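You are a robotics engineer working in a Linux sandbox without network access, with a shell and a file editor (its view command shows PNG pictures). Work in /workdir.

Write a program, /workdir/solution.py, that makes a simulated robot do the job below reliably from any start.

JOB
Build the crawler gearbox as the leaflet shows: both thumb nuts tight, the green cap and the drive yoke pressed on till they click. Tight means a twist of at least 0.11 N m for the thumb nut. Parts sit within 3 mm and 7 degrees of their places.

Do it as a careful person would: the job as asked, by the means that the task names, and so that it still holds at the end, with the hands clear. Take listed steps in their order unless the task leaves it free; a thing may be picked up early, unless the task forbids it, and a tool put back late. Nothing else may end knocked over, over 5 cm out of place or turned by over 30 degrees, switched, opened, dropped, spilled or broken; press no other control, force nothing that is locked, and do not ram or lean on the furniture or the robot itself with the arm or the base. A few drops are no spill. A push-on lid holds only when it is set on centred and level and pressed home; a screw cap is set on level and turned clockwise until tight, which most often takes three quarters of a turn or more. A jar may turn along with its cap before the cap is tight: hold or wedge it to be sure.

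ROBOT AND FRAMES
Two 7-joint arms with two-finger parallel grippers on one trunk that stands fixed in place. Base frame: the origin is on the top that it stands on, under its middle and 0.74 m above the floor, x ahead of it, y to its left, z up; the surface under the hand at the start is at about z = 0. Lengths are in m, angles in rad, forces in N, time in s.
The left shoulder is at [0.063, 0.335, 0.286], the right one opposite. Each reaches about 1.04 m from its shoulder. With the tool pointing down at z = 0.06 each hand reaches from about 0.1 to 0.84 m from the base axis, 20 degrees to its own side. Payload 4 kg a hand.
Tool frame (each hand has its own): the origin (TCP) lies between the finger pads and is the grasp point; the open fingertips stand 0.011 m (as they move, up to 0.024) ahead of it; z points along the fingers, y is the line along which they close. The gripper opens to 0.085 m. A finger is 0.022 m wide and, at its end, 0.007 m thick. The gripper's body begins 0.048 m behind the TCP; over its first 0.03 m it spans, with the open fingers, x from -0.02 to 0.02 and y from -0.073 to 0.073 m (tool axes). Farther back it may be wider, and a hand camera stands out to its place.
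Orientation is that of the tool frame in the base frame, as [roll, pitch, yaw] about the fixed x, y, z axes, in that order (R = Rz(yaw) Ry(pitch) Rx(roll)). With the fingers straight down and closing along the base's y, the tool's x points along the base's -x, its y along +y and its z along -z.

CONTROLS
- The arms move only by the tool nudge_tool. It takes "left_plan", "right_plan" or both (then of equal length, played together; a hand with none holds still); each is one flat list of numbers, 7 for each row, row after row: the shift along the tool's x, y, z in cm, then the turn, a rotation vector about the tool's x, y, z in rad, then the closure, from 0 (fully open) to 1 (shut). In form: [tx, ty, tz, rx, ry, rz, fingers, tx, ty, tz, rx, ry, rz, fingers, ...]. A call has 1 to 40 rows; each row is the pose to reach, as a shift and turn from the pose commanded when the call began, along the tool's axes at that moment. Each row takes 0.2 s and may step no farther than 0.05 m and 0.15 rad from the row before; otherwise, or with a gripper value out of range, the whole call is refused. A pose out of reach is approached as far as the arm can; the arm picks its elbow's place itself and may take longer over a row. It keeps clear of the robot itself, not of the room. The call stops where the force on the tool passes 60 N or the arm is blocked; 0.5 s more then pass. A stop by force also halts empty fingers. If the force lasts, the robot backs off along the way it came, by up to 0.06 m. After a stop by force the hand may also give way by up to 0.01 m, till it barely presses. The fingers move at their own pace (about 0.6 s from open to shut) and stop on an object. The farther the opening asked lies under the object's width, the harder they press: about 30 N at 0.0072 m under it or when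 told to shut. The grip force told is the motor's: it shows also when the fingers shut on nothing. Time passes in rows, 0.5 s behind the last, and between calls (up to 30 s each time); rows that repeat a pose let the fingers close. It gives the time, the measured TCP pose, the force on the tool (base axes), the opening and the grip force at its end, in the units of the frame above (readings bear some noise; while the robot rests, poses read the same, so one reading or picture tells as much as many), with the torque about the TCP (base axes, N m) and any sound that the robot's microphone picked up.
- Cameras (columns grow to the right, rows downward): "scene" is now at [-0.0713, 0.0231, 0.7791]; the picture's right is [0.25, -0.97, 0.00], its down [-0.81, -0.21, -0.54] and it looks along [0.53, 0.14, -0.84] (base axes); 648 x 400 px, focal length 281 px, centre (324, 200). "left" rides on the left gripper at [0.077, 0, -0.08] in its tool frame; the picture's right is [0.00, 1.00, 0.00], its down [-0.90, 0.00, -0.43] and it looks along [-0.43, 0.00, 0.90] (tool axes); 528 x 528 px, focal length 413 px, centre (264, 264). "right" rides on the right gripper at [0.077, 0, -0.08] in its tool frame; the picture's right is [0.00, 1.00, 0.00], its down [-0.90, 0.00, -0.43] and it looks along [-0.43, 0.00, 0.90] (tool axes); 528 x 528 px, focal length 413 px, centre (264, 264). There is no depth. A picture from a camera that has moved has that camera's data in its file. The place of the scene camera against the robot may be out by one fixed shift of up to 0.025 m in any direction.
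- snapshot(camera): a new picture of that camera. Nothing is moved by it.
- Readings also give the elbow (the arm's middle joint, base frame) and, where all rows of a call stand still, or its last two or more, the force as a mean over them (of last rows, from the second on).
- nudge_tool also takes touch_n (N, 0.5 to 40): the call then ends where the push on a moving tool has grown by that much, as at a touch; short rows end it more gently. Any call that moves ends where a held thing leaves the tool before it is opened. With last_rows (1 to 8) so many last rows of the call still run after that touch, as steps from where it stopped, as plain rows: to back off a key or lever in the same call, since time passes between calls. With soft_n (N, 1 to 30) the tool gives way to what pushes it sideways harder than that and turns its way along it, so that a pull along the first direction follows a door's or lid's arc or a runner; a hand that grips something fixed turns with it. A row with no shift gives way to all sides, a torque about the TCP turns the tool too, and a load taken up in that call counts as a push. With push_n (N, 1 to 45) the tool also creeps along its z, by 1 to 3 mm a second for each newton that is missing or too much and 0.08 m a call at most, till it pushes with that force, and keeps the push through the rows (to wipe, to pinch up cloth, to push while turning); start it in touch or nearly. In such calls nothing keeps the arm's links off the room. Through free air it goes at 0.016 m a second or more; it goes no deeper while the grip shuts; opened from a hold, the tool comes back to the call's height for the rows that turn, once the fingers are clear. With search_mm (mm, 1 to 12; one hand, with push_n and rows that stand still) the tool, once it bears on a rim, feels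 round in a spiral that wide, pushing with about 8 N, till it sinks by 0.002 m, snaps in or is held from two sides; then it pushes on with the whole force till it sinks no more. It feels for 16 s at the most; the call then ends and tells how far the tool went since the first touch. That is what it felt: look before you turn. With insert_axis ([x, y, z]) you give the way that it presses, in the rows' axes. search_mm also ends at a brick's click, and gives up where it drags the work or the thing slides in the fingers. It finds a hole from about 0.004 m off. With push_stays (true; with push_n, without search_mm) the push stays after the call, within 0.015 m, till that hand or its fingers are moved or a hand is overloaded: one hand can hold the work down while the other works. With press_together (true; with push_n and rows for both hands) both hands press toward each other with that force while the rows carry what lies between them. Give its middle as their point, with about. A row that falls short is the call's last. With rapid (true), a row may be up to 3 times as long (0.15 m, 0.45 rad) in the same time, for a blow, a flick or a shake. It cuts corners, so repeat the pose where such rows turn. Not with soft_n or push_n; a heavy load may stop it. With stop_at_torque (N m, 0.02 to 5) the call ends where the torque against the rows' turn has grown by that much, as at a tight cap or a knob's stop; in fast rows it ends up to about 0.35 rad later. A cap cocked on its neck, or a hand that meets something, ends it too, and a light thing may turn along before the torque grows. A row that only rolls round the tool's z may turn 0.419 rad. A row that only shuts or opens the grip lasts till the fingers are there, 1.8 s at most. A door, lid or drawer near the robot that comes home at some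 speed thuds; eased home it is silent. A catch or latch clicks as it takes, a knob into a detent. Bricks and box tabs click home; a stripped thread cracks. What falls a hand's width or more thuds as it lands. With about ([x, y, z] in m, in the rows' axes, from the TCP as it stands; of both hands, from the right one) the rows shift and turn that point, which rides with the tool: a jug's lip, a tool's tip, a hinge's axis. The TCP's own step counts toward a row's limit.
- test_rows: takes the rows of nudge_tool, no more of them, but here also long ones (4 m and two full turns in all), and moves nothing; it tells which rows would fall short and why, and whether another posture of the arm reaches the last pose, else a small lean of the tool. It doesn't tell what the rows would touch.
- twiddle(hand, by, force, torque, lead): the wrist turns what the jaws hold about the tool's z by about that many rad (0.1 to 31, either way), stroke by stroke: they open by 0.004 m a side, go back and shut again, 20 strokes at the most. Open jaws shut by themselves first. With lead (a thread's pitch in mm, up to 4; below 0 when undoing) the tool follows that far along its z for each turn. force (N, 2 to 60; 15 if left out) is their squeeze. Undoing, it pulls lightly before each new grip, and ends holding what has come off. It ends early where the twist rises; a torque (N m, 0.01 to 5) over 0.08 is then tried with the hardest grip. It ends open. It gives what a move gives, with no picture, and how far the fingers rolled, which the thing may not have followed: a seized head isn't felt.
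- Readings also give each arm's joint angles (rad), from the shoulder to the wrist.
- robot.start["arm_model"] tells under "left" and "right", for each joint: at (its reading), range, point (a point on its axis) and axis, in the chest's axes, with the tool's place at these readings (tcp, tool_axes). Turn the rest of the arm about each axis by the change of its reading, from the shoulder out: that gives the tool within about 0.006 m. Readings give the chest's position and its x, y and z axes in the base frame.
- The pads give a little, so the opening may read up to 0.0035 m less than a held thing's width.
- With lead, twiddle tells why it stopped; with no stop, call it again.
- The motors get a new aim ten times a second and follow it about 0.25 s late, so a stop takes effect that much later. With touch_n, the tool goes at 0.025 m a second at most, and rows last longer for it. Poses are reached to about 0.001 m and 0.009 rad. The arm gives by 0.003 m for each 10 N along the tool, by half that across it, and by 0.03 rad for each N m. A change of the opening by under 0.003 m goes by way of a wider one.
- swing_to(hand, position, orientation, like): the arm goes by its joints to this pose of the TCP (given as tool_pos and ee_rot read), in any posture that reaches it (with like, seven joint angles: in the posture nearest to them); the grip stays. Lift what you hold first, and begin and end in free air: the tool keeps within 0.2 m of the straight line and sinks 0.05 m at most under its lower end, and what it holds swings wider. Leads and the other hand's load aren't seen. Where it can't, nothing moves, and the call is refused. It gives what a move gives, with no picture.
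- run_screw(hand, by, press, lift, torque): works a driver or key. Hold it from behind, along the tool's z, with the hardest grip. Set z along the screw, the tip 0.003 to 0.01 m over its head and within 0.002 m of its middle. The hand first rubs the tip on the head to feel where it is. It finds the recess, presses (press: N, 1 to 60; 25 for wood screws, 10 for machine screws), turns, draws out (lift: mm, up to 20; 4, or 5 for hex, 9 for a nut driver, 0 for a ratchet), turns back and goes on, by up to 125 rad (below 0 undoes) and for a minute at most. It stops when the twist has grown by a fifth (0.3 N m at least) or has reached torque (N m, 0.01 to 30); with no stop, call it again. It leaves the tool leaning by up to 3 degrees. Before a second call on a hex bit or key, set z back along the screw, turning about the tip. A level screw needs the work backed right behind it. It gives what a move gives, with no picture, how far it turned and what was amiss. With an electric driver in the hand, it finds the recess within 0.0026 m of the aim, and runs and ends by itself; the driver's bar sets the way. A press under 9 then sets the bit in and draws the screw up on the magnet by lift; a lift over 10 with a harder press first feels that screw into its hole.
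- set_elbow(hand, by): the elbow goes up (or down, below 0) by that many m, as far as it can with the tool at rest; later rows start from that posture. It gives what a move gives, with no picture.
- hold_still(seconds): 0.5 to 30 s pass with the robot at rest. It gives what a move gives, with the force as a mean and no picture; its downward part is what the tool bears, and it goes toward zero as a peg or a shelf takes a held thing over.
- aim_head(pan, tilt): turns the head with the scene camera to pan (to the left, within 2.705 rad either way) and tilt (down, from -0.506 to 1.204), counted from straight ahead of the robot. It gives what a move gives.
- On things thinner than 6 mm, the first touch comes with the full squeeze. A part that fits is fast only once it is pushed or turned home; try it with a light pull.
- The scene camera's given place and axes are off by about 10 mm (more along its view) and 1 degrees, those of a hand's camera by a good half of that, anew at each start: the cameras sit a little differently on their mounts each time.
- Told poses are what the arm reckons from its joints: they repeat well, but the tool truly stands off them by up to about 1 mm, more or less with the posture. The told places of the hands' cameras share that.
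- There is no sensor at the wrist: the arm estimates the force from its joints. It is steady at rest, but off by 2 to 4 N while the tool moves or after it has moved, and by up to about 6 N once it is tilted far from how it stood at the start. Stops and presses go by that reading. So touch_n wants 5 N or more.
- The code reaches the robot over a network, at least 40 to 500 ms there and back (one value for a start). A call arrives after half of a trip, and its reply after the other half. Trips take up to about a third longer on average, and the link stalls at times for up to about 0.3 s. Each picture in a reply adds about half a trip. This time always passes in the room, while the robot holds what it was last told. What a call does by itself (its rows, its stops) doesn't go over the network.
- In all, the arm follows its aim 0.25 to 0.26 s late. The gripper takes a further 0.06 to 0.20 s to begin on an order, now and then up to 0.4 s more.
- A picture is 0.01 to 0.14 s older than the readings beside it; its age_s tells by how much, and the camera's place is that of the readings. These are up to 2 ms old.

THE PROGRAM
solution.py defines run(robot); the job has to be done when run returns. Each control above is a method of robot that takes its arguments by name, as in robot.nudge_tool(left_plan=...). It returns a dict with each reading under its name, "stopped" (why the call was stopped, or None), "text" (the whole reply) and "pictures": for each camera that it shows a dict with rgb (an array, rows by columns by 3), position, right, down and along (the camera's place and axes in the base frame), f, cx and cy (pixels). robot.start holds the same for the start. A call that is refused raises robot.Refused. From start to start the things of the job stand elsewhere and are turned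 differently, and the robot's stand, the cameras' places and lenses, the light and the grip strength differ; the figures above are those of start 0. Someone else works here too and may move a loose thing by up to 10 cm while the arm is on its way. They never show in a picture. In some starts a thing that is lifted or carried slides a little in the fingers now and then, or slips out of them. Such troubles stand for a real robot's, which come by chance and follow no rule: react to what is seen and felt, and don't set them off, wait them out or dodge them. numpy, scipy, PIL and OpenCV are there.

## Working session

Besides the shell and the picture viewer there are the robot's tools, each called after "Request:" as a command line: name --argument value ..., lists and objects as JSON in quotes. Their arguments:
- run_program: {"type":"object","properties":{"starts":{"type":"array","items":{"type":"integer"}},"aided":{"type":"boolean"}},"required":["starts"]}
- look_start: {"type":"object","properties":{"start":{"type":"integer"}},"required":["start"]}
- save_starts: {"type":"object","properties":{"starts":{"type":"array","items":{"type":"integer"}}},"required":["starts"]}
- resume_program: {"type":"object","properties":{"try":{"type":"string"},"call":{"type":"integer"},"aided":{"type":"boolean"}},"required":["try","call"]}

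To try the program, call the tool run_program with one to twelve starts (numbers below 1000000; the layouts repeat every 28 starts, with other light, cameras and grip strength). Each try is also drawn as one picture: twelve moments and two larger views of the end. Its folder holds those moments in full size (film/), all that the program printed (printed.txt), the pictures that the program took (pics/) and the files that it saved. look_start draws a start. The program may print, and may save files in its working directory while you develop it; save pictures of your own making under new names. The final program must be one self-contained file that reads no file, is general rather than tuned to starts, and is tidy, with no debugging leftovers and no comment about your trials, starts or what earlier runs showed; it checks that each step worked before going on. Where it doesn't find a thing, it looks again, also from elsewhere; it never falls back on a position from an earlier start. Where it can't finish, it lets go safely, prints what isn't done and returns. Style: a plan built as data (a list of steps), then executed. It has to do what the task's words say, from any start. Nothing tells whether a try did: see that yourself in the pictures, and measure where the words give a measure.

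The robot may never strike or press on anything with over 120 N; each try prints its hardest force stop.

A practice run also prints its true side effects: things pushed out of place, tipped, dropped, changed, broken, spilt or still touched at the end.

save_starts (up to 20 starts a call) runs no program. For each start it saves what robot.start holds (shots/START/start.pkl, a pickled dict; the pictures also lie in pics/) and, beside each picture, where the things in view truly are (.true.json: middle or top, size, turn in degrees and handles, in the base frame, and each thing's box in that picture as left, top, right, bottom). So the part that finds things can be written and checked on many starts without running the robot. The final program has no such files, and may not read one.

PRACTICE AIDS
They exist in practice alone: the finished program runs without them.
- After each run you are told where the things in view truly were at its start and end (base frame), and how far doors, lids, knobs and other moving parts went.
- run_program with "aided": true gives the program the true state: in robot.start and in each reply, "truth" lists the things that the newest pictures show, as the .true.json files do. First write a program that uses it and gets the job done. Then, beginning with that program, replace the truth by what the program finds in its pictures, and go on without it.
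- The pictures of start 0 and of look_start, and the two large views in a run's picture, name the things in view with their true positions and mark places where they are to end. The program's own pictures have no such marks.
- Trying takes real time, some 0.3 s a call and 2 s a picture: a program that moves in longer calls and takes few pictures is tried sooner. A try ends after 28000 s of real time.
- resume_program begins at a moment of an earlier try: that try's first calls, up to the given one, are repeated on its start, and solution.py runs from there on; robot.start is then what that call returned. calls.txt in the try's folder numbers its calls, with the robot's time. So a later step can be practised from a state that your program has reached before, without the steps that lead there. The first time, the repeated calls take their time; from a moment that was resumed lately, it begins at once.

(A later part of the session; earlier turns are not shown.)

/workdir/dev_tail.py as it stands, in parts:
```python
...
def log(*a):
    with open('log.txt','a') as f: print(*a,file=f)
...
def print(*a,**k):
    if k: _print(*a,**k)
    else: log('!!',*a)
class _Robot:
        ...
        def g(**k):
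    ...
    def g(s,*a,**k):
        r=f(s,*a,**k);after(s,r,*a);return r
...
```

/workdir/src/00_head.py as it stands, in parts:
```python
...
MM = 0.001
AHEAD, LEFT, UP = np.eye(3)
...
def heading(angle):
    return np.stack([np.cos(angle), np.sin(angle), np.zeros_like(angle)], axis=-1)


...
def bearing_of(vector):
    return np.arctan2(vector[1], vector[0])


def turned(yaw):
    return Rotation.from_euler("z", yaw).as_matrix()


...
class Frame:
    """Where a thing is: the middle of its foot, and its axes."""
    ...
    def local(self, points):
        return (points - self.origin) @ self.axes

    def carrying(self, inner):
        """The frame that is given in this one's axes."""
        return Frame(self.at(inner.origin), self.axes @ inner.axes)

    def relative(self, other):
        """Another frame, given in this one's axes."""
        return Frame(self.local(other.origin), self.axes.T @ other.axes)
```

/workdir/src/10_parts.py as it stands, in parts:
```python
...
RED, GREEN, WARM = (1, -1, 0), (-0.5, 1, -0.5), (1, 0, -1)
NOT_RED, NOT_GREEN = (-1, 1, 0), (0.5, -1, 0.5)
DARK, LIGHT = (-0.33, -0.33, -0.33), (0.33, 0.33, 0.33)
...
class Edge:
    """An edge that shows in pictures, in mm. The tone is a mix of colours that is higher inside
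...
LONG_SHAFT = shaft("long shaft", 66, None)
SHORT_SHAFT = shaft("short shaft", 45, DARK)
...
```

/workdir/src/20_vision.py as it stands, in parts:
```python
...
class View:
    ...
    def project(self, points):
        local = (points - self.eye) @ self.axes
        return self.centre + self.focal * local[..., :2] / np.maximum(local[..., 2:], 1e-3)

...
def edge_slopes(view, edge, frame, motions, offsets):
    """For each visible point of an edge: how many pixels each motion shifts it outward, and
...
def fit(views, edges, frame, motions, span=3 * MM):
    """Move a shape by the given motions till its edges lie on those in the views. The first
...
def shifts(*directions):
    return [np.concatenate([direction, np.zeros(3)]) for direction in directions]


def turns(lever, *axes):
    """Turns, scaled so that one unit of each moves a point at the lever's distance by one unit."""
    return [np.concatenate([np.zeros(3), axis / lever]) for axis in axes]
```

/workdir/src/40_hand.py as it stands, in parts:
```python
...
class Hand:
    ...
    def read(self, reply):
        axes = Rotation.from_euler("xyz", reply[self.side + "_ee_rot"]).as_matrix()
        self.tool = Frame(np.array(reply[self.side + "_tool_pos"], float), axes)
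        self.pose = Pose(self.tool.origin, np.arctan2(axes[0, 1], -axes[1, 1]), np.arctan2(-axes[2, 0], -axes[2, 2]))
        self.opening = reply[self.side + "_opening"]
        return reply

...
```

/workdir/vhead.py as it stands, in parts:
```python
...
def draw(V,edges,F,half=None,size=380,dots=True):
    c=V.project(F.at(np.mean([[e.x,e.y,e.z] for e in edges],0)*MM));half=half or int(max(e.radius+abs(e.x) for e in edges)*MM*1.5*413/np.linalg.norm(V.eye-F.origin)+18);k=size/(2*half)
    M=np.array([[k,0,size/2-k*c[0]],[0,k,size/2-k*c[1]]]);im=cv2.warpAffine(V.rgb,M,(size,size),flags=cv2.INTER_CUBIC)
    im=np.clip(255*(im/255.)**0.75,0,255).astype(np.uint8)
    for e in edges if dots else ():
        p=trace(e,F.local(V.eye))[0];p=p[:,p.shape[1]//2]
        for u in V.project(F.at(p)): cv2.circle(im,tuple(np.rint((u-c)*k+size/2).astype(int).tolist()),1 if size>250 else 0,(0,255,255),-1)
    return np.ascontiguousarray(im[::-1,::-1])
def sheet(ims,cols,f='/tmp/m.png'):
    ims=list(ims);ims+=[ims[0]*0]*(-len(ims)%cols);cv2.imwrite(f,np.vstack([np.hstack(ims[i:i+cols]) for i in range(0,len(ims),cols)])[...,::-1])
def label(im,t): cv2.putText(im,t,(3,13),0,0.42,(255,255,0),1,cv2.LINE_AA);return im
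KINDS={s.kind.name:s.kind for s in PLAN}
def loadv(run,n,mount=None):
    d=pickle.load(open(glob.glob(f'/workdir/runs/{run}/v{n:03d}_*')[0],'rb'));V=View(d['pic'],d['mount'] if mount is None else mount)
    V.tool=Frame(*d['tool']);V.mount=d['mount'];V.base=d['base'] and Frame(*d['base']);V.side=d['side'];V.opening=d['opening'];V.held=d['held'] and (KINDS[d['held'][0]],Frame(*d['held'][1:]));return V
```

```bash
cd /workdir; for r in 016_start0 017_start0 020_start1 020_start2 020_start3 020_start4 020_start5; do echo == $r; python3 - <<E
import re
L=open('runs/$r/log.txt').read().split('\n');cur=None;out=[]
for l in L:
    if l.startswith(' approach'): cur=[l[10:].split('[')[0].strip()[:6]+('L' if 'lean 0.00' not in l else '')];out.append(cur)
    elif l.startswith(' located'): cur.append(l.split()[1]+' z'+l.split('[')[1].split(']')[0].split()[2])
    elif l.startswith(' in_hand'): v=eval(l[l.index('['):l.index(']')+1]);cur.append('%.1f,%.1f'%tuple(v[:2]))
    elif l.startswith('   foot'): cur.append('F'+l.split('[')[1].split(']')[0].split()[2])
    elif 'search_mm' in l: cur.append('S')
    elif 'LOST' in l: cur.append('LOST')
print(' | '.join(' '.join(c) for c in out))
E
done
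```

```text
== 016_start0
bearin v26 z-1.3 -0.2,-0.1 -0.2,0.1 -0.1,0.3 F16.6 | bearin v32 z-0.9 -0.3,0.1 0.1,0.2 -0.2,-0.0 F16.6 | bearin v38 z-0.9 -0.1,0.2 -0.3,0.2 0.1,-0.1 F17. | long s v44 z6.6 -0.1,0.8 0.5,0.7 0.6,0.8 F8.7 | short  v50 z5.2 -0.0,0.8 -0.4,0.7 0.2,0.7 F7.1 | output v56 z5. -0.8,-0.7 -0.3,-0.9 -0.2,-1.4 F6.7 | small  v62 z0.7 1.5,0.8 0.6,-0.1 1.6,0.4 F23.5 | idler  v68 z-0.1 0.5,0.3 0.5,0.7 0.5,0.6 F23.1 | large  v74 z0.5 0.6,0.2 1.6,0.0 -0.0,0.0 F23.6 | spacer
== 017_start0
spacer v80 z-0.6 0.4,-0.3 0.3,0.1 0.5,0.3 F15.1 | spacer v86 z0.9 0.9,0.1 0.8,-0.2 0.7,0.2 F16.8 | bridge v92 z9.2 -0.5,0.2 0.0,-0.4 -0.4,0.0 F38.4 | bearinL v98 z-0.6 0.5,-0.2 0.3,-0.6 0.5,0.0 F73.3 S F55.3 S F51.1 S F50.5 S
== 020_start1
bearin v26 z-0.9 0.1,-0.1 -0.1,0.1 -0.3,-0.2 F17. | bearin v32 z-0.9 0.3,-0.2 -0.2,-0.2 -0.4,-0.2 F16.3 | bearin v38 z-1. -0.1,-0.2 -0.2,-0.3 0.2,-0.2 F16.6 | long s v44 z6.1 -0.2,-0.7 -0.4,-0.8 -0.1,-1.1 F7.9 | short  v50 z4.8 -0.4,-0.2 -0.3,-0.2 -0.4,-0.3 F6.8 | output v56 z5.5 -0.6,1.2 -0.7,0.9 -0.5,0.9 F7.3 | small  v62 z-1.5 -0.3,-0.1 -0.8,0.8 -0.0,0.1 F21.5 | idler  v68 z0.3 0.4,-0.9 0.5,-0.9 0.4,-0.3 F23. | large L v74 z2.1 1.9,-1.6 1.9,-1.5 F1.7 | large  v78 z1.1 0.2,0.6 0.5,0.8 0.6,0.3 F24.1 | spacer v84 z-0.1 0.1,0.2 0.5,-0.0 0.0,0.3 F15.5 | spacer v90 z-0.2 0.3,-0.1 0.2,0.2 -0.0,-0.0 F15.7 | bridge v96 z9.2 0.1,-0.2 -0.1,0.2 -0.2,0.4 F38. | bearin v102 z-1.3 -0.1,-0.4 -0.5,-0.3 -0.1,-0.1 F46.7 | bearin v108 z-1.1 -0.1,-0.3 0.1,-0.2 -0.3,-0.2 F47.1 | bearin v114 z-0.3 0.1,0.2 -0.2,-0.1 0.0,0.1 F47.1 | thumb  v120 z-0.5 0.3,-0.1 0.2,-0.1 0.8,-0.1 F51.6 | thumb L v126 z-0.5 0.9,0.5 1.2,0.5 F-0.3 | thumb  v130 z-0.7 0.9,-0.3 0.1,-0.2 0.2,-0.6 F51.2 | spur g v136 z-0.3 0.4,-0.2 0.6,0.1 0.5,-0.0 F52.6 | drive  v142 z-0.1 0.3,-0.3 0.6,0.2 -0.9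,2.6 F53.
== 020_start2
bearin v26 z-0.9 0.3,0.1 0.2,-0.2 LOST | bearin v31 z-0.9 -0.1,0.3 -0.2,-0.0 -0.4,0.2 F23.7 S | bearin v37 z-1. 0.1,0.6 0.5,0.5 0.2,0.2 F17.1 | bearin v43 z-0.7 0.1,0.3 -0.1,0.1 0.8,0.2 F16.9 | long s v49 z6. -0.2,0.5 0.0,0.2 0.1,0.4 F8.1 | short  v55 z4.8 -0.6,0.8 -0.2,1.2 -0.6,1.2 F6.9 | output v61 z5.4 -0.2,0.3 -0.5,0.3 -0.3,0.3 F7. | small  v67 z-0.2 0.7,0.7 -0.8,0.7 1.6,-0.4 F22.2 | idler  v73 z0.3 0.5,-0.3 0.5,-0.2 0.7,-0.4 F22.9 | large L v79 z2.8 1.4,-1.1 1.6,-1.3 F2.7 | large  v83 z0.7 0.7,0.5 LOST | large  v87 z0.8 -0.1,0.3 0.9,0.2 -0.1,0.2 F23.5 | spacer | spacer v94 z0.5 0.6,-0.5 0.9,-0.5 0.8,-0.7 F16.7 | spacerL v100 z-1.2 -1.3,-0.7 -0.5,0.1 F-1.2 | spacer v104 z-0.8 0.1,-0.8 0.1,-0.6 0.2,-0.6 F15.4 | bridge v110 z9. 0.1,0.1 0.1,0.3 0.1,0.3 F38.2 | bearin v116 z-0.2 0.1,0.0 0.7,0.3 0.1,0.3 F46.7
== 020_start3
bearin v26 z0.2 0.6,0.1 0.6,0.1 0.9,-0.8 F16.5 | bearin v32 z-1.2 -0.6,-0.5 -0.9,-0.3 -0.4,-0.4 F16.3 | bearin v38 z-1.1 -0.1,-0.0 -0.0,-0.3 -0.2,-0.4 F16.7 | long s v44 z6.4 -0.0,-0.3 0.2,-0.4 -0.1,-0.5 F8.5 | short  v50 z9.9 1.5,-0.9 0.9,-0.5 -0.7,-2.3 F26.5 S F10.2 S | output v56 z5. -0.2,-0.2 0.3,-0.2 0.4,-0.6 F7.4 | small  v62 z-0.2 1.7,-0.3 0.6,-1.0 2.0,-0.5 F22.6 | idler  v68 z0.9 0.5,-0.8 1.8,-0.9 0.5,-1.0 F23.8 | large  v74 z-0. 0.3,0.2 0.0,0.3 0.1,0.3 F23.1 | spacer v80 z-0.3 0.3,1.1 0.5,-0.2 0.3,-0.4 F15.7 | spacer v86 z0. 0.2,-0.4 0.7,-0.0 0.4,-0.5 F16.3 | bridge v92 z9.4 -0.3,0.3 -0.5,0.3 -0.1,0.4 F38.4 | bearin v98 z-0.6 0.0,-0.1 -0.6,0.1 0.2,-0.3 F46.4 | bearinL v104 z-1.4 -0.1,-0.3 -0.4,-0.8 F-1.6 | bearin v108 z-0.6 0.2,-0.5 -0.3,-0.4 -0.3,-0.5 F45.8 | bearin v114 z-1.1 -0.1,-0.4 -0.2,-0.6 -0.2,-0.8 F46.4 | thumb  v120 z-0.5 0.0,-0.5 0.1,-0.5 0.1,-0.3 F51.4 | thumb  v126 z-0.2 0.6,-0.4 0.6,-0.3 0.6,-0.4 F51.8 | spur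 g v132 z0.7 0.5,0.1 0.7,0.5 0.9,0.5 F53.9 | drive  v138 z-1.7 -0.3,0.7 -0.2,0.3 -0.4,0.1 F51.9
== 020_start4
bearin v26 z-1.1 0.0,0.1 -0.1,-0.0 -0.1,-0.2 F17.1 | bearin v32 z-1.4 0.1,0.0 0.0,0.0 0.1,0.1 F16.1 | bearinL v38 z0.3 0.7,-0.6 0.8,-0.6 F0.4 | bearin v42 z-0.9 0.2,-0.4 -0.2,-0.7 0.1,-0.5 F16.8 | long s v48 z6.7 0.9,1.0 -3.4,-2.4 0.4,0.8 F8.8 | short  v54 z4. -3.0,0.9 0.1,0.5 -0.3,0.5 F6. | output v60 z5. -0.1,-0.9 -0.2,-1.1 -0.3,-0.9 F7.1 | small L v66 z-2.6 | small L v68 z-2.9 | small L v70 z-2.
== 020_start5
bearin v26 z-1. 0.0,-0.6 -0.5,-0.1 0.2,-0.4 F17.7 S | bearin v32 z-0.5 -0.1,-0.4 0.1,-0.4 -0.2,-0.0 F15.8 | bearin v38 z-1.3 -0.1,0.8 -0.2,0.3 -0.1,0.6 F16.7 | long s v44 z6.3 -0.1,2.4 1.2,-0.9 2.4,-1.2 F23.2 S F20.8 S | short  v50 z4.8 0.6,-0.2 0.5,-0.2 0.3,-0.7 F6.5 | output v56 z5.4 0.1,1.1 0.3,0.9 -0.1,0.9 F7.3 | small  v62 z0.4 0.7,-0.0 1.2,-0.1 1.3,0.0 F23.3 | idler  v68 z1. 1.0,-0.0 1.0,0.5 0.2,0.4 F24.2 | large  v74 z0.7 -0.4,-0.5 0.1,-0.8 -0.2,-0.8 F23.9 | spacerL v80 z-1.1 -0.1,1.0 -0.6,1.7 F-1.2 | spacer v84 z0.5 0.2,0.2 0.3,0.3 0.3,0.1 F16.4 | spacerL v90 z-0.7 0.2,0.1 -0.5,0.1 F-1. | spacer v94 z-0.1 0.2,0.0 0.2,-0.0 0.2,-0.1 F16. | bridge v100 z9.1 0.0,-0.5 -0.0,-0.2 0.0,-0.3 F38.4 | bearin v106 z-0.6 -0.3,-0.3 0.1,-0.5 0.2,-0.4 F46.2 | bearin v112 z-1.1 -0.2,0.2 0.1,0.8 0.1,0.2 F46.2
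```

```bash
cd /workdir; cat > t5.py <<'E'
from vhead import *
ims=[]
for r,ns,k in (('020_start3',(49,50,52,53),SHORT_SHAFT),('020_start5',(43,44,46,47),LONG_SHAFT),('020_start4',(47,48,50,51),LONG_SHAFT)):
    h=loadv(r,ns[1]+1);F=h.tool.carrying(h.held[1])
    for n in ns:
        V=loadv(r,n);G=V.tool.carrying(V.held[1]) if V.held else F
        ims.append(label(draw(V,k.edges,G,half=90,size=300),f'{r[-6:]}:{n}'))
sheet(ims,4)
E
python3 t5.py
```

```text
(no output)
```

View /tmp/m.png

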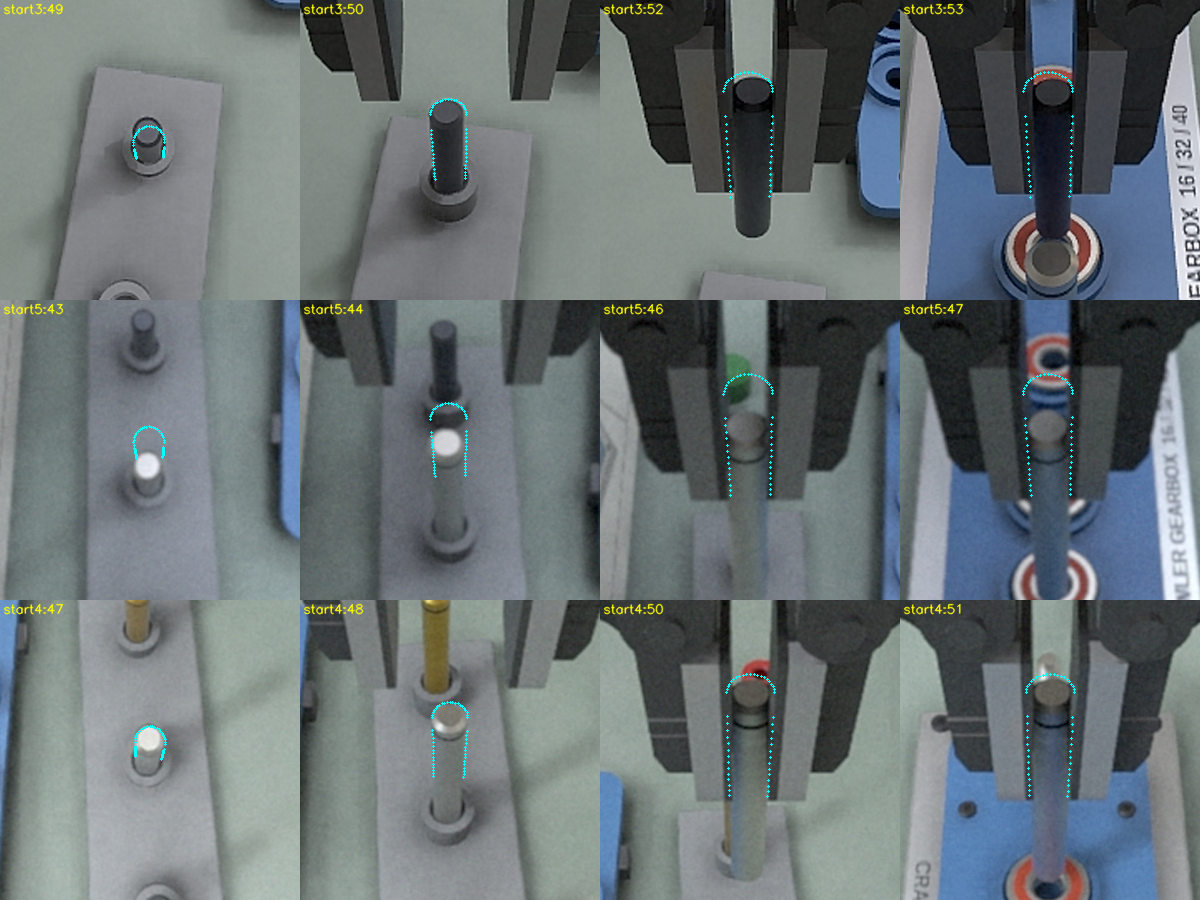

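```bash
cd /workdir; cat > t5.py <<'E'
from vhead import *
ims=[]
r='020_start3'
for n0 in (25,61,67,73,79,119,131,137):
    h=loadv(r,n0+2);k=h.held[0];F=h.tool.carrying(h.held[1])
    for n in (n0,n0+1,n0+3):
        V=loadv(r,n);G=V.tool.carrying(V.held[1]) if V.held else F
        half=int((k.width/2+0.009)*413/np.linalg.norm(V.eye-G.origin))
        ims.append(label(draw(V,k.edges,Frame(G.origin+UP*0,G.axes),half=half,size=260,dots=False),f'{k.name}:{n}'))
sheet(ims,6)
E
python3 t5.py
```

```text
(no output)
```

View /tmp/m.png

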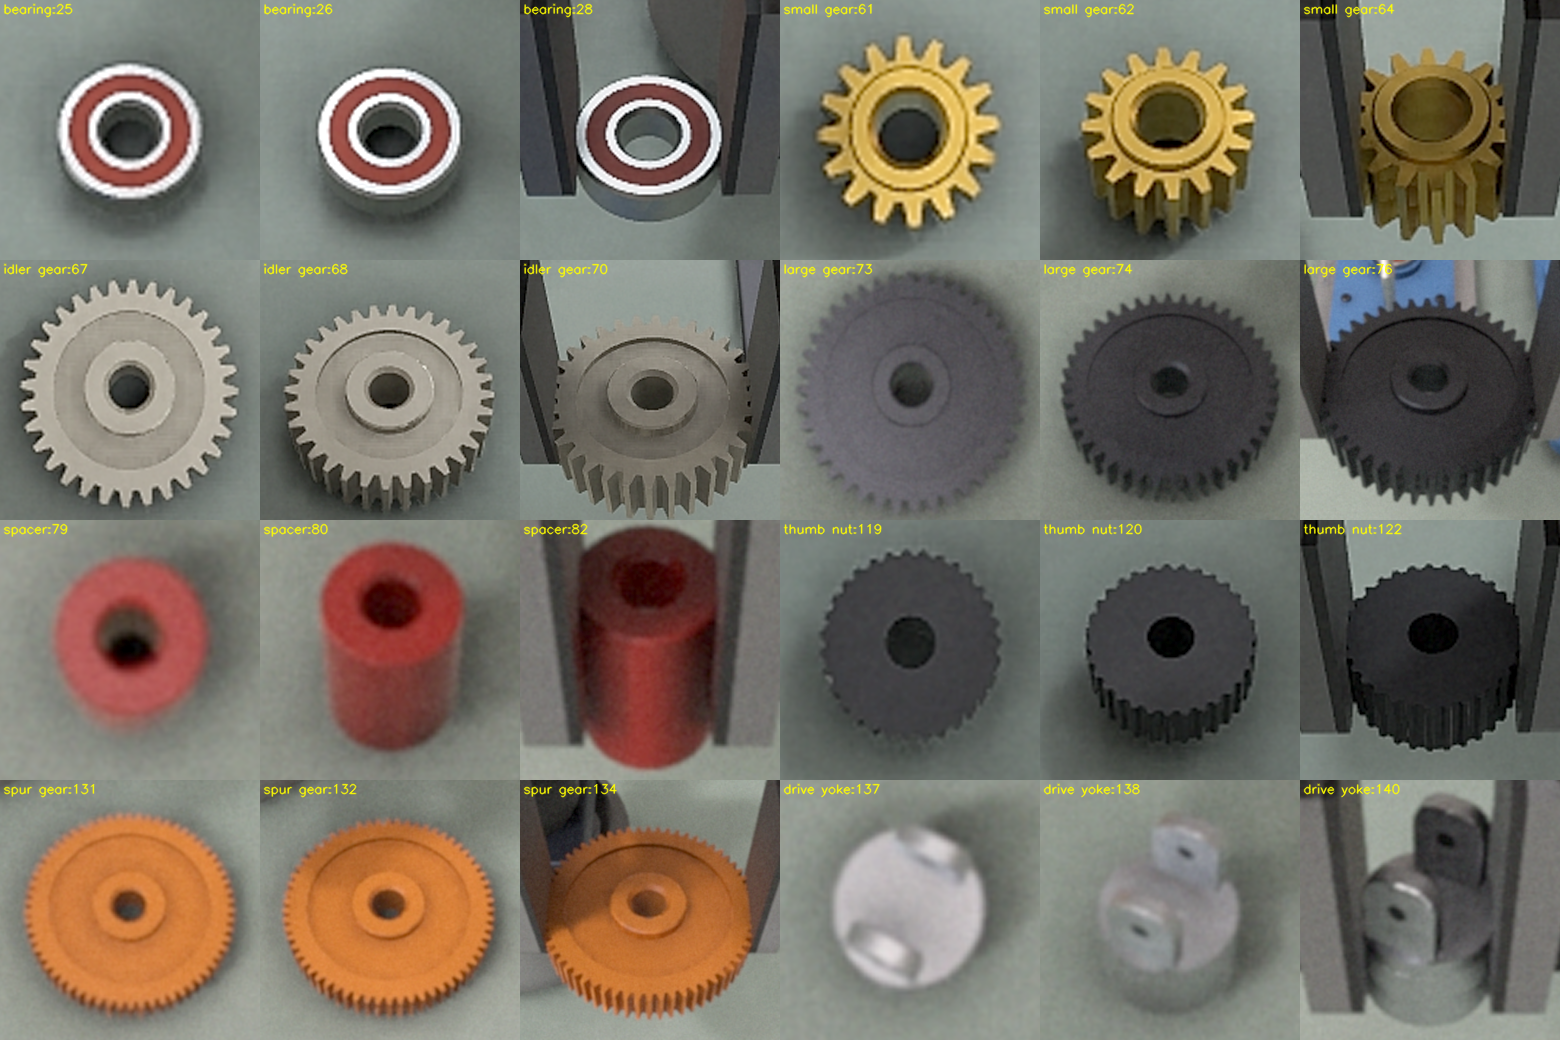

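```bash
cd /workdir; cat > pool.py <<'E'
from vhead import *
import re
def pairs(runs):
    out=[]
    for r in runs:
        kind=None
        for l in open(f'runs/{r}/log.txt'):
            if l.startswith(' approach'): kind=l[10:].split('[')[0].strip();lean='lean 0.00' not in l
            elif l.startswith(' located'):
                n=int(l.split()[1][1:]);o=np.array(l.split('[')[1].split(']')[0].split(),float)*MM
                out.append((kind,r,n,o,float(l.split('yaw')[1].split()[0]),lean))
    return out
RUNS=['016_start0','017_start0']+[f'020_start{i}' for i in range(1,6)]
E
cat > t6.py <<'E'
from pool import *
P=pairs(RUNS);ims=[]
for name in ['bearing','small gear','idler gear','large gear','spacer','thumb nut','spur gear','drive yoke']:
    k=KINDS[name];rs=np.arange(2,k.width/2/MM+4,.2);zs=np.arange(-2,k.height/MM+3,.25);acc={a:np.zeros((len(zs),len(rs))) for a in('far','near')};cnt=0
    for kn,r,n,o,yaw,lean in P:
        if kn!=name or lean or cnt>=8: continue
        cnt+=1;V0,V1=loadv(r,n-1),loadv(r,n)
        F,_=fit([V0],k.edges,Frame(o*(1,1,0),np.eye(3)),shifts(AHEAD,LEFT),1*MM)
        t=bearing_of(V1.eye-F.origin)
        gx,gy=[cv2.Sobel(V1.image,cv2.CV_32F,*d)/8 for d in((1,0),(0,1))]
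        for a,ang in(('near',np.linspace(-1.5,1.5,40)),('far',np.linspace(1.55,4.73,40))):
            X=F.origin+rs[None,:,None,None]*MM*heading(t+ang)+zs[:,None,None,None]*MM*UP
            u=V1.project(X);tg=V1.project(X+1e-4*heading(t+ang+np.pi/2))-u;tg/=np.linalg.norm(tg,axis=-1,keepdims=True)
            uu=u.reshape(-1,40,2).astype(np.float32);g=[cv2.remap(z,uu,None,cv2.INTER_LINEAR).reshape(u.shape[:-1]+(3,)) for z in(gx,gy)]
            s=g[0]*tg[...,1:]-g[1]*tg[...,:1]
            acc[a]+=np.sqrt(np.linalg.norm(s.mean(axis=2),axis=-1))
    print(name,cnt)
    row=[]
    for a in acc:
        m=(acc[a]/cnt)**2;pk=(m==ndimage.maximum_filter(m,(13,7)))&(m>1.2)
        print('  ',a,' '.join('r%.1f z%.2f (%.0f);'%(rs[j],zs[i],m[i,j]) for i,j in sorted(zip(*np.nonzero(pk)),key=lambda ij:-m[ij])[:7]))
E
python3 t6.py
```

```text
bearing 8
   far r6.2 z6.00 (59); r9.0 z6.00 (59); r4.6 z6.50 (55); r10.6 z5.75 (46); r4.2 z-0.25 (26); r8.8 z-2.00 (15); r10.4 z-2.00 (15);
   near r4.6 z5.75 (74); r9.0 z6.00 (64); r6.2 z6.25 (60); r10.6 z6.00 (59); r13.6 z1.00 (6);
small gear 5
   far r4.6 z14.00 (39); r2.0 z0.25 (23); r11.4 z11.75 (13); r8.8 z12.75 (12); r11.6 z8.00 (11); r6.2 z17.75 (9); r13.0 z-1.25 (8);
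   near r4.6 z13.00 (56); r2.0 z7.50 (45); r6.6 z12.25 (24); r2.0 z2.25 (18); r8.8 z12.00 (16); r11.4 z12.75 (15); r7.8 z4.00 (14);
idler gear 5
   far r4.6 z13.00 (51); r14.8 z13.50 (31); r2.0 z2.75 (28); r19.0 z12.75 (17); r9.2 z4.50 (13); r21.2 z13.00 (13); r22.0 z8.25 (12);
   near r4.4 z14.25 (66); r8.8 z14.25 (35); r2.0 z-0.25 (24); r18.8 z13.50 (21); r19.0 z8.00 (16); r18.4 z6.00 (16); r21.0 z13.00 (16);
large gear 6
   far r24.6 z14.25 (13); r4.6 z13.00 (13); r27.0 z9.50 (12); r20.2 z17.75 (6); r18.6 z14.50 (6); r21.2 z10.50 (5); r2.0 z4.00 (4);
   near r26.0 z2.00 (11); r4.4 z12.75 (9); r8.0 z10.75 (9); r9.4 z14.25 (8); r2.4 z-2.00 (8); r24.0 z11.00 (3);
spacer 8
   far r7.8 z23.25 (27); r3.6 z22.50 (25); r2.0 z14.00 (11); r8.4 z4.00 (5); r7.6 z-2.00 (4); r2.0 z3.25 (3); r2.0 z5.75 (2);
   near r3.4 z23.00 (29); r7.4 z-1.25 (19); r7.8 z22.75 (12);
thumb nut 4
   far r11.8 z16.00 (31); r3.2 z16.50 (26); r2.0 z7.25 (8); r12.2 z0.25 (6);
   near r3.2 z16.25 (26); r11.8 z7.25 (17); r11.0 z14.50 (9); r11.8 z20.00 (5); r4.6 z0.50 (5); r14.8 z7.25 (4);
spur gear 2
   far r3.8 z11.25 (32); r2.0 z-0.50 (20); r25.4 z9.25 (17); r19.8 z10.25 (15); r9.2 z1.50 (11); r8.6 z11.25 (8); r27.4 z-2.00 (6);
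   near r4.0 z10.25 (39); r8.4 z10.50 (25); r2.4 z-2.00 (19); r24.2 z9.25 (18); r25.8 z4.25 (13); r27.8 z11.00 (9); r19.8 z10.25 (6);
drive yoke 2
   far r4.2 z25.50 (16); r2.0 z6.25 (12); r2.8 z23.75 (11); r4.2 z21.50 (10); r4.4 z10.75 (10); r2.4 z14.00 (10); r8.8 z3.25 (7);
   near r8.6 z12.75 (11); r2.0 z10.50 (10); r2.0 z20.25 (10); r3.2 z12.50 (9); r4.2 z16.00 (9); r4.4 z24.00 (8); r10.6 z4.50 (6);
```

```bash
cd /workdir; cat >> pool.py <<'E'
import functools
@functools.cache
def LV(r,n):
    V=loadv(r,n)
    if int(r[:3])<=20: V.eye=V.eye+1*MM*UP
    return V
def picks(name,runs=None,lean_ok=False):
    out=[]
    for kn,r,n,o,yaw,lean in pairs(runs or RUNS):
        if kn!=name or (lean and not lean_ok): continue
        held=[]
        for m in (n+1,n+2,n+3):
            try: V=LV(r,m)
            except IndexError: break
            if not V.held or V.opening<V.held[0].width-0.005: break
            held.append(V)
        out.append((f'{r[-6:]}:{n}',[LV(r,n-1),LV(r,n)],held,Frame(o,turned(yaw))))
    return out
def frames(P,edges,z0,turn=False):
    out=[]
    for tag,Vs,held,F in P:
        F=Frame(F.origin*(1,1,0)+z0*MM*UP,F.axes)
        F,_=fit(Vs[:1],edges,F,shifts(AHEAD,LEFT)+(turns(.08,UP) if turn else []),4*MM)
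        out.append(F)
    return out
def tune(P,Fs,e,dr=1.0,dz=1.5):
    items=[]
    for (tag,Vs,held,_),F in zip(P,Fs):
        items+=[(V,F) for V in Vs]
        if held:
            h=held[0].tool.relative(F);h=Frame(h.origin*(1,0,1),h.axes);items+=[(V,V.tool.carrying(h)) for V in held[:2]]
    def sc(e): return np.mean(np.concatenate([np.sqrt(edge_slopes(V,e,F,shifts(UP),np.zeros(1))[1].clip(0))[:,0] for V,F in items]))**2
    best=e
    for s in (1,.5,.25,.125):
        best=max([replace(best,radius=round(best.radius+a*s*dr/2,2),z=round(best.z+b*s*dz/2,2)) for a in(-1,0,1) for b in ((-1,0,1) if e.arc!='wall' else (0,))],key=sc)
    return best,sc(best)
def evaluate(P,edges,z0,turn=False,verbose=False):
    zs=[];ih=[];sh=[]
    for (tag,Vs,held,_),F in zip(P,frames(P,edges,z0,turn)):
        F,s=fit(Vs,edges,F,shifts(AHEAD,LEFT,UP)+(turns(.08,UP) if turn else []));zs.append(F.origin[2]/MM-z0);sh.append(s)
        F=Frame(F.origin*(1,1,0)+z0*MM*UP,F.axes)
        if len(held)==3:
            h=held[0].tool.relative(F);h=Frame(h.origin*(1,0,1),h.axes);row=[]
            for V in held:
                G=V.tool.carrying(h);H,s=fit([V],edges,G,shifts(*G.axes.T[:2]));row.append([*(V.tool.local(H.origin)-h.origin)[:2]/MM,s])
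            ih.append(row)
            if verbose: print('   ',tag,'z%.1f'%zs[-1],np.round(row,1).tolist())
    ih=np.array(ih);d=ih[:,1:,:2]-ih[:,:1,:2]
    return 'z %.2f±%.2f max %.1f share %.2f min %.2f| hand bias %s sd %s drift sd %s max %.1f share %.2f min %.2f'%(np.mean(zs),np.std(zs),np.abs(zs).max(),np.mean(sh),np.min(sh),ih[...,:2].mean((0,1)),ih[...,:2].std((0,1)),np.sqrt((d**2).mean((0,1))),np.abs(d).max(),ih[...,2].mean(),ih[...,2].min())
E
cat > t7.py <<'E'
from pool import *
from multiprocessing import Pool
cv2.setNumThreads(1)
C={'bearing':[Edge(9,7,RED),Edge(6.2,7,NOT_RED),Edge(10.6,7,LIGHT),Edge(4.6,7,DARK)],
'small gear':[Edge(4.6,14.8,DARK),Edge(10.8,13.5,WARM,'far',16),Edge(10.8,1.5,WARM,'near',16),Edge(6.7,14.5,LIGHT,'near'),Edge(10.8,13.5,LIGHT,'near',16),Edge(6.7,14.5,None,'far')],
'idler gear':[Edge(4.5,14.8,DARK),Edge(8.8,15,LIGHT,'near'),Edge(14.8,14,DARK,'far'),Edge(20.7,13.8,LIGHT,'near',32),Edge(20.7,13.8,LIGHT,'far',32),Edge(20.7,13.8,WARM,'far',32),Edge(14.8,14,DARK,'near')],
'large gear':[Edge(4.5,14.5,DARK),Edge(25.3,13.5,DARK,'far',40),Edge(25.3,1.5,DARK,'near',40),Edge(9,15,LIGHT,'near'),Edge(19,14,DARK,'far'),Edge(19,14,None,'far'),Edge(25.3,13.5,LIGHT,'near',40)],
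'spacer':[Edge(7.7,24,RED,'far'),Edge(7.5,0,RED,'near'),Edge(7.5,4,RED,'wall',top=22),Edge(3.5,24,DARK),Edge(3.5,24),Edge(7.7,24,LIGHT,'near')],
'thumb nut':[Edge(11.8,17,DARK,'far',30),Edge(11.8,17,DARK,'far'),Edge(11.8,8,DARK,'near',30),Edge(11.8,8,DARK,'near'),Edge(3.2,17.3,DARK),Edge(11.5,17,LIGHT,'near')],
'spur gear':[Edge(4,11.8,DARK),Edge(25.2,10.5,WARM,'far',62),Edge(25.2,10.5,WARM,'far'),Edge(25.2,1.5,WARM,'near',62),Edge(25.2,1.5,WARM,'near'),Edge(8.4,11.8,LIGHT,'near'),Edge(19.8,11,DARK,'far'),Edge(24.2,10.5,LIGHT,'near')]}
def one(n):
    P=picks(n)[:14];Fs=frames(P,KINDS[n].edges,0);o=n+' %d old: '%len(P)+evaluate(P,KINDS[n].edges,0)
    for e in C[n]:
        b,s=tune(P,Fs,e);o+='\n    %.2f %.2f %s %s %d -> %.1f'%(b.radius,b.z,b.tone,b.arc,b.teeth,s)
    return o
if __name__=='__main__':
    for o in Pool(4).map(one,C): print(o)
E
nproc; time python3 t7.py
```

```text
2
bearing 14 old: z 0.10±0.31 max 0.7 share 0.94 min 0.85| hand bias [-0.12  0.03] sd [0.3  0.24] drift sd [0.33 0.2 ] max 0.7 share 0.91 min 0.71
    8.94 7.00 (1, -1, 0) all 0 -> 14.8
    6.20 7.00 (-1, 1, 0) all 0 -> 14.9
    10.47 6.90 (0.33, 0.33, 0.33) all 0 -> 26.0
    4.85 7.00 (-0.33, -0.33, -0.33) all 0 -> 34.2
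small gear 5 old: z 0.25±0.68 max 1.4 share 0.52 min 0.50| hand bias [ 0.26 -0.  ] sd [0.52 0.47] drift sd [0.63 0.42] max 1.4 share 0.43 min 0.34
    4.85 14.43 (-0.33, -0.33, -0.33) all 0 -> 17.2
    11.11 13.22 (1, 0, -1) far 16 -> 19.7
    11.05 1.02 (1, 0, -1) near 16 -> 10.7
    7.20 14.12 (0.33, 0.33, 0.33) near 0 -> 10.4
    11.68 13.40 (0.33, 0.33, 0.33) near 16 -> 7.6
    7.26 14.79 None far 0 -> 9.3
idler gear 5 old: z 1.07±0.56 max 1.8 share 0.51 min 0.41| hand bias [-0.33 -0.19] sd [0.21 0.44] drift sd [0.24 0.25] max 0.7 share 0.52 min 0.42
    4.31 14.52 (-0.33, -0.33, -0.33) all 0 -> 19.8
    8.74 14.72 (0.33, 0.33, 0.33) near 0 -> 10.4
    14.86 14.00 (-0.33, -0.33, -0.33) far 0 -> 8.2
    21.32 13.99 (0.33, 0.33, 0.33) near 32 -> 10.1
    21.26 13.99 (0.33, 0.33, 0.33) far 32 -> 9.7
    21.38 13.80 (1, 0, -1) far 32 -> 3.4
    14.74 13.43 (-0.33, -0.33, -0.33) near 0 -> 3.8
large gear 6 old: z 0.88±0.35 max 1.5 share 0.46 min 0.42| hand bias [ 0.23 -0.05] sd [0.56 0.18] drift sd [0.53 0.27] max 1.5 share 0.39 min 0.33
    4.50 14.12 (-0.33, -0.33, -0.33) all 0 -> 4.6
    25.30 14.62 (-0.33, -0.33, -0.33) far 40 -> 6.1
    26.18 1.03 (-0.33, -0.33, -0.33) near 40 -> 7.1
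    8.62 13.60 (0.33, 0.33, 0.33) near 0 -> 3.7
    19.38 14.48 (-0.33, -0.33, -0.33) far 0 -> 1.8
    19.38 14.10 None far 0 -> 4.1
    24.93 14.07 (0.33, 0.33, 0.33) near 40 -> 0.2
spacer 10 old: z 0.91±0.50 max 2.0 share 0.64 min 0.53| hand bias [-0.35 -0.18] sd [0.29 0.32] drift sd [0.21 0.26] max 0.5 share 0.50 min 0.39
    7.83 23.91 (1, -1, 0) far 0 -> 13.4
    7.50 0.00 (1, -1, 0) near 0 -> 12.0
    7.94 4.00 (1, -1, 0) wall 0 -> 6.9
    3.68 24.19 (-0.33, -0.33, -0.33) all 0 -> 8.2
    3.62 24.19 None all 0 -> 10.2
    7.33 23.16 (0.33, 0.33, 0.33) near 0 -> 2.5
thumb nut 4 old: z 0.49±0.13 max 0.7 share 0.56 min 0.52| hand bias [-0.1  -0.29] sd [0.27 0.2 ] drift sd [0.43 0.12] max 0.8 share 0.53 min 0.39
    11.87 17.28 (-0.33, -0.33, -0.33) far 30 -> 16.4
    11.55 17.28 (-0.33, -0.33, -0.33) far 0 -> 13.5
    11.80 6.97 (-0.33, -0.33, -0.33) near 30 -> 9.2
    11.68 7.15 (-0.33, -0.33, -0.33) near 0 -> 7.6
    3.26 17.20 (-0.33, -0.33, -0.33) all 0 -> 9.9
    11.32 16.43 (0.33, 0.33, 0.33) near 0 -> 1.9
spur gear 2 old: z 1.18±0.52 max 1.7 share 0.70 min 0.70| hand bias [-0.41  0.13] sd [0.46 0.19] drift sd [0.13 0.14] max 0.2 share 0.50 min 0.42
    4.12 11.14 (-0.33, -0.33, -0.33) all 0 -> 17.2
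    25.51 10.50 (1, 0, -1) far 62 -> 18.9
    25.63 9.47 (1, 0, -1) far 0 -> 16.1
    25.32 1.03 (1, 0, -1) near 62 -> 13.6
    25.32 2.07 (1, 0, -1) near 0 -> 10.3
    8.46 10.96 (0.33, 0.33, 0.33) near 0 -> 12.8
    19.93 10.44 (-0.33, -0.33, -0.33) far 0 -> 8.8
    24.45 11.34 (0.33, 0.33, 0.33) near 0 -> 5.4
real	0m6.222s
user	0m10.440s
sys	0m1.129s
```

```bash
cd /workdir; cat > t8.py <<'E'
from pool import *
from multiprocessing import Pool
cv2.setNumThreads(1)
E=Edge
C={'bearing':[[E(9,7,RED),E(6.2,7,NOT_RED)],[E(9,7,RED),E(6.2,7,NOT_RED),E(10.5,7,LIGHT),E(4.8,7,DARK)]],
'small gear':[[E(4.8,14.6,DARK),E(11.1,13.6,WARM,'far',16),E(11.1,1,WARM,'near',16),E(7.2,14.5,LIGHT,'near')],[E(4.8,14.6,DARK),E(11.1,13.6,WARM,'far',16),E(7.2,14.5,LIGHT,'near')],[E(4.8,14.6,DARK),E(11.1,13.6,WARM,'far',16),E(11.1,1,WARM,'near',16)]],
'idler gear':[[E(4.3,14.6,DARK),E(8.75,14.8,LIGHT,'near'),E(14.85,14,DARK,'far'),E(21.3,14,LIGHT,'all',32)],[E(4.3,14.6,DARK),E(8.75,14.8,LIGHT,'near'),E(21.3,14,LIGHT,'all',32)]],
'large gear':[[E(4.5,14.4,DARK),E(25.8,14,DARK,'far',40),E(25.9,1,DARK,'near',40),E(8.7,14.5,LIGHT,'near'),E(19.4,14,None,'far')],[E(4.5,14.4,DARK),E(25.8,14,DARK,'far',40),E(25.9,1,DARK,'near',40)],[E(4.5,14.4,DARK),E(25.3,14.6,DARK,'far',40),E(26.2,1,DARK,'near',40),E(8.6,13.6,LIGHT,'near')]],
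'spacer':[[E(7.8,24,RED,'far'),E(7.6,0,RED,'near'),E(7.8,4,RED,'wall',top=22),E(3.6,24)]],
'thumb nut':[[E(11.6,17.2,DARK,'far'),E(11.7,7.1,DARK,'near'),E(3.25,17.2,DARK)],[E(11.85,17.2,DARK,'far',30),E(11.8,7,DARK,'near',30),E(3.25,17.2,DARK)]],
'spur gear':[[E(4.1,11.3,DARK),E(25.5,10.5,WARM,'far',62),E(25.4,1,WARM,'near',62),E(8.5,11.3,LIGHT,'near'),E(19.9,10.5,DARK,'far')]]}
def one(n):
    P=picks(n)[:30];o=n
    for ed in C[n]: o+='\n    '+evaluate(P,ed,0)
    return o
if __name__=='__main__':
    for o in Pool(2).map(one,C): print(o)
E
time python3 t8.py
```

```text
bearing
    z -0.15±0.34 max 0.8 share 0.98 min 0.72| hand bias [ 0.01 -0.11] sd [0.31 0.32] drift sd [0.31 0.25] max 0.9 share 0.97 min 0.60
    z -0.06±0.32 max 0.6 share 0.95 min 0.77| hand bias [-0.03 -0.11] sd [0.29 0.32] drift sd [0.3  0.24] max 0.8 share 0.91 min 0.64
small gear
    z 0.14±0.40 max 0.6 share 0.84 min 0.73| hand bias [0.1  0.12] sd [0.26 0.33] drift sd [0.38 0.33] max 0.9 share 0.58 min 0.40
    z 0.07±0.47 max 0.9 share 0.83 min 0.70| hand bias [0.12 0.12] sd [0.3  0.33] drift sd [0.4  0.36] max 0.9 share 0.57 min 0.41
    z 0.43±0.40 max 1.0 share 0.86 min 0.74| hand bias [-0.03  0.19] sd [0.29 0.39] drift sd [0.4  0.38] max 1.0 share 0.58 min 0.45
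idler gear
    z -0.23±0.19 max 0.5 share 0.92 min 0.82| hand bias [0.15 0.05] sd [0.22 0.53] drift sd [0.22 0.23] max 0.5 share 0.71 min 0.61
    z -0.39±0.20 max 0.7 share 0.91 min 0.76| hand bias [ 0.18 -0.01] sd [0.22 0.5 ] drift sd [0.22 0.24] max 0.5 share 0.70 min 0.56
large gear
    z 0.51±0.36 max 0.9 share 0.56 min 0.49| hand bias [-0.26  0.06] sd [0.35 0.27] drift sd [0.25 0.14] max 0.5 share 0.60 min 0.55
    z 0.52±0.32 max 0.9 share 0.62 min 0.56| hand bias [-0.33  0.06] sd [0.34 0.32] drift sd [0.26 0.12] max 0.5 share 0.59 min 0.49
    z 0.17±0.20 max 0.5 share 0.55 min 0.48| hand bias [-0.22  0.08] sd [0.36 0.24] drift sd [0.26 0.29] max 0.6 share 0.54 min 0.41
spacer
    z 0.25±0.49 max 1.0 share 0.80 min 0.72| hand bias [-0.16 -0.07] sd [0.32 0.31] drift sd [0.2  0.22] max 0.4 share 0.47 min 0.38
thumb nut
    z 0.05±0.10 max 0.2 share 0.93 min 0.89| hand bias [ 0.08 -0.29] sd [0.2  0.18] drift sd [0.35 0.12] max 0.7 share 0.84 min 0.76
    z 0.08±0.11 max 0.2 share 0.97 min 0.95| hand bias [ 0.08 -0.29] sd [0.2  0.19] drift sd [0.35 0.13] max 0.7 share 0.96 min 0.91
spur gear
    z 0.10±0.37 max 0.5 share 0.88 min 0.85| hand bias [-0.1   0.07] sd [0.31 0.18] drift sd [0.11 0.22] max 0.3 share 0.76 min 0.69
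real	0m3.636s
user	0m6.283s
sys	0m0.699s
```

```bash
cd /workdir; cat > t9.py <<'E'
from pool import *
E=Edge
ims=[]
for name,L in (('long shaft',66),('short shaft',45),('output shaft',56)):
    k=KINDS[name];P=picks(name)
    for tag,Vs,held,F in P[:4]:
        for V in Vs:
            ims.append(label(draw(V,[E(4,L*0.55)],F,half=28 if V is Vs[0] else 70,size=200,dots=False),tag))
sheet(ims,8)
E
python3 t9.py
```

```text
(no output)
```

View /tmp/m.png

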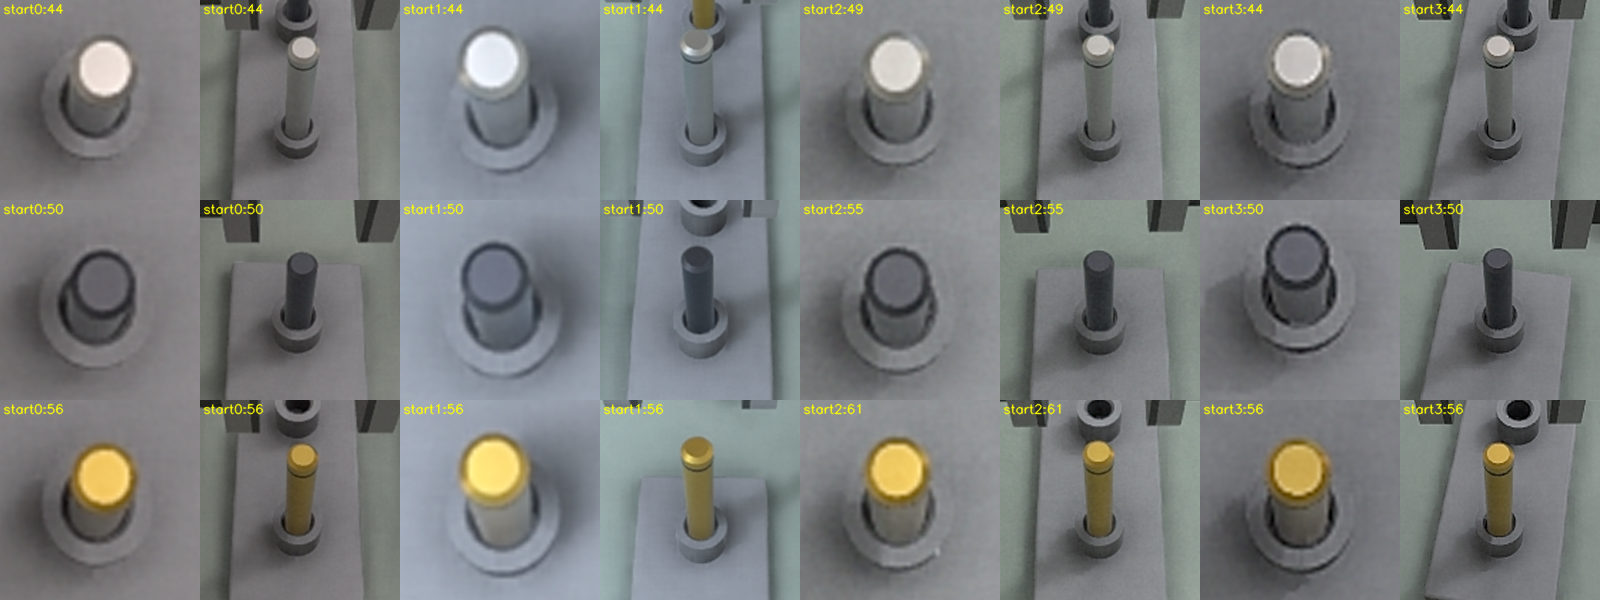

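```bash
cd /workdir; cat >> pool.py <<'E'
def retool():
    pass
E
cat > t9.py <<'E'
from pool import *
E=Edge
import pool
for name,L,tone in (('long shaft',66,None),('short shaft',45,DARK),('output shaft',56,WARM)):
    k=KINDS[name];P=picks(name)
    ed=[E(3.1,L,LIGHT),E(4,L-30,tone,'wall',top=L-2)]
    Fs=frames(P,ed,6)
    P0=[(a,b,[],d) for a,b,c,d in P]
    print(name,[np.round((F.origin-p[3].origin)[:2]*1000,1).tolist() for F,p in zip(Fs,P)])
    for e,PP in ((E(3.1,L,LIGHT),P0),(E(3.1,L,None),P),(E(4,L-1,tone,'far'),P),(E(4,14,tone,'wall',top=L-2),P0),(E(6.8,8,LIGHT,'near'),P0),(E(6.8,-2,DARK,'near'),P0),(E(4.8,8,DARK,'near'),P0),(E(4,L-4.5,LIGHT,'near'),P),(E(4,L-5.5,DARK,'near'),P),(E(3.6,.5,None,'near'),[(a,[],c[1:],d) for a,b,c,d in P] and P)):
        b,s=tune(PP,Fs,e,dz=2.5);print('    %.2f %.2f %s %s -> %.1f'%(b.radius,b.z,b.tone,b.arc,s))
E
python3 t9.py
```

```text
long shaft [[-0.1, -1.5], [-0.2, 1.1], [0.2, -1.2], [-0.1, -1.3], [-0.0, 1.2], [0.2, -1.5]]
    2.98 66.15 (0.33, 0.33, 0.33) all -> 26.7
    2.92 66.16 None all -> 20.8
    3.06 66.09 None far -> 19.5
    4.00 14.00 None wall -> 11.8
    7.73 10.35 (0.33, 0.33, 0.33) near -> 10.5
    7.73 -1.07 (-0.33, -0.33, -0.33) near -> 4.8
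    5.11 10.35 (-0.33, -0.33, -0.33) near -> 15.6
    3.56 61.66 (0.33, 0.33, 0.33) near -> 5.6
    4.31 61.43 (-0.33, -0.33, -0.33) near -> 4.8
    4.53 1.59 None near -> 7.2
short shaft [[-0.1, -0.1], [-0.0, 0.0], [0.1, 0.0], [-0.2, 1.4], [-0.5, -0.2], [0.3, 0.2]]
    2.91 44.85 (0.33, 0.33, 0.33) all -> 6.4
    2.98 45.31 None all -> 9.2
    4.00 44.00 (-0.33, -0.33, -0.33) far -> 12.0
    3.69 14.00 (-0.33, -0.33, -0.33) wall -> 6.6
    7.67 10.35 (0.33, 0.33, 0.33) near -> 7.1
    7.73 -0.91 (-0.33, -0.33, -0.33) near -> 4.3
    5.05 10.35 (-0.33, -0.33, -0.33) near -> 13.1
    4.75 41.91 (0.33, 0.33, 0.33) near -> 0.4
    3.62 38.57 (-0.33, -0.33, -0.33) near -> 2.8
    4.47 2.38 None near -> 8.1
output shaft [[-0.2, -0.7], [-0.1, 0.7], [0.1, -0.8], [-0.1, -0.4], [-0.4, 0.7], [-0.1, -0.6]]
    2.98 56.00 (0.33, 0.33, 0.33) all -> 26.7
    2.98 56.16 None all -> 22.2
    3.31 55.62 (1, 0, -1) far -> 21.2
    3.56 14.00 (1, 0, -1) wall -> 15.0
    7.73 10.35 (0.33, 0.33, 0.33) near -> 11.6
    7.73 -1.53 (-0.33, -0.33, -0.33) near -> 4.4
    5.17 10.35 (-0.33, -0.33, -0.33) near -> 20.2
    3.06 50.72 (0.33, 0.33, 0.33) near -> 6.5
    4.44 51.59 (-0.33, -0.33, -0.33) near -> 4.7
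    4.53 2.22 None near -> 8.2
```

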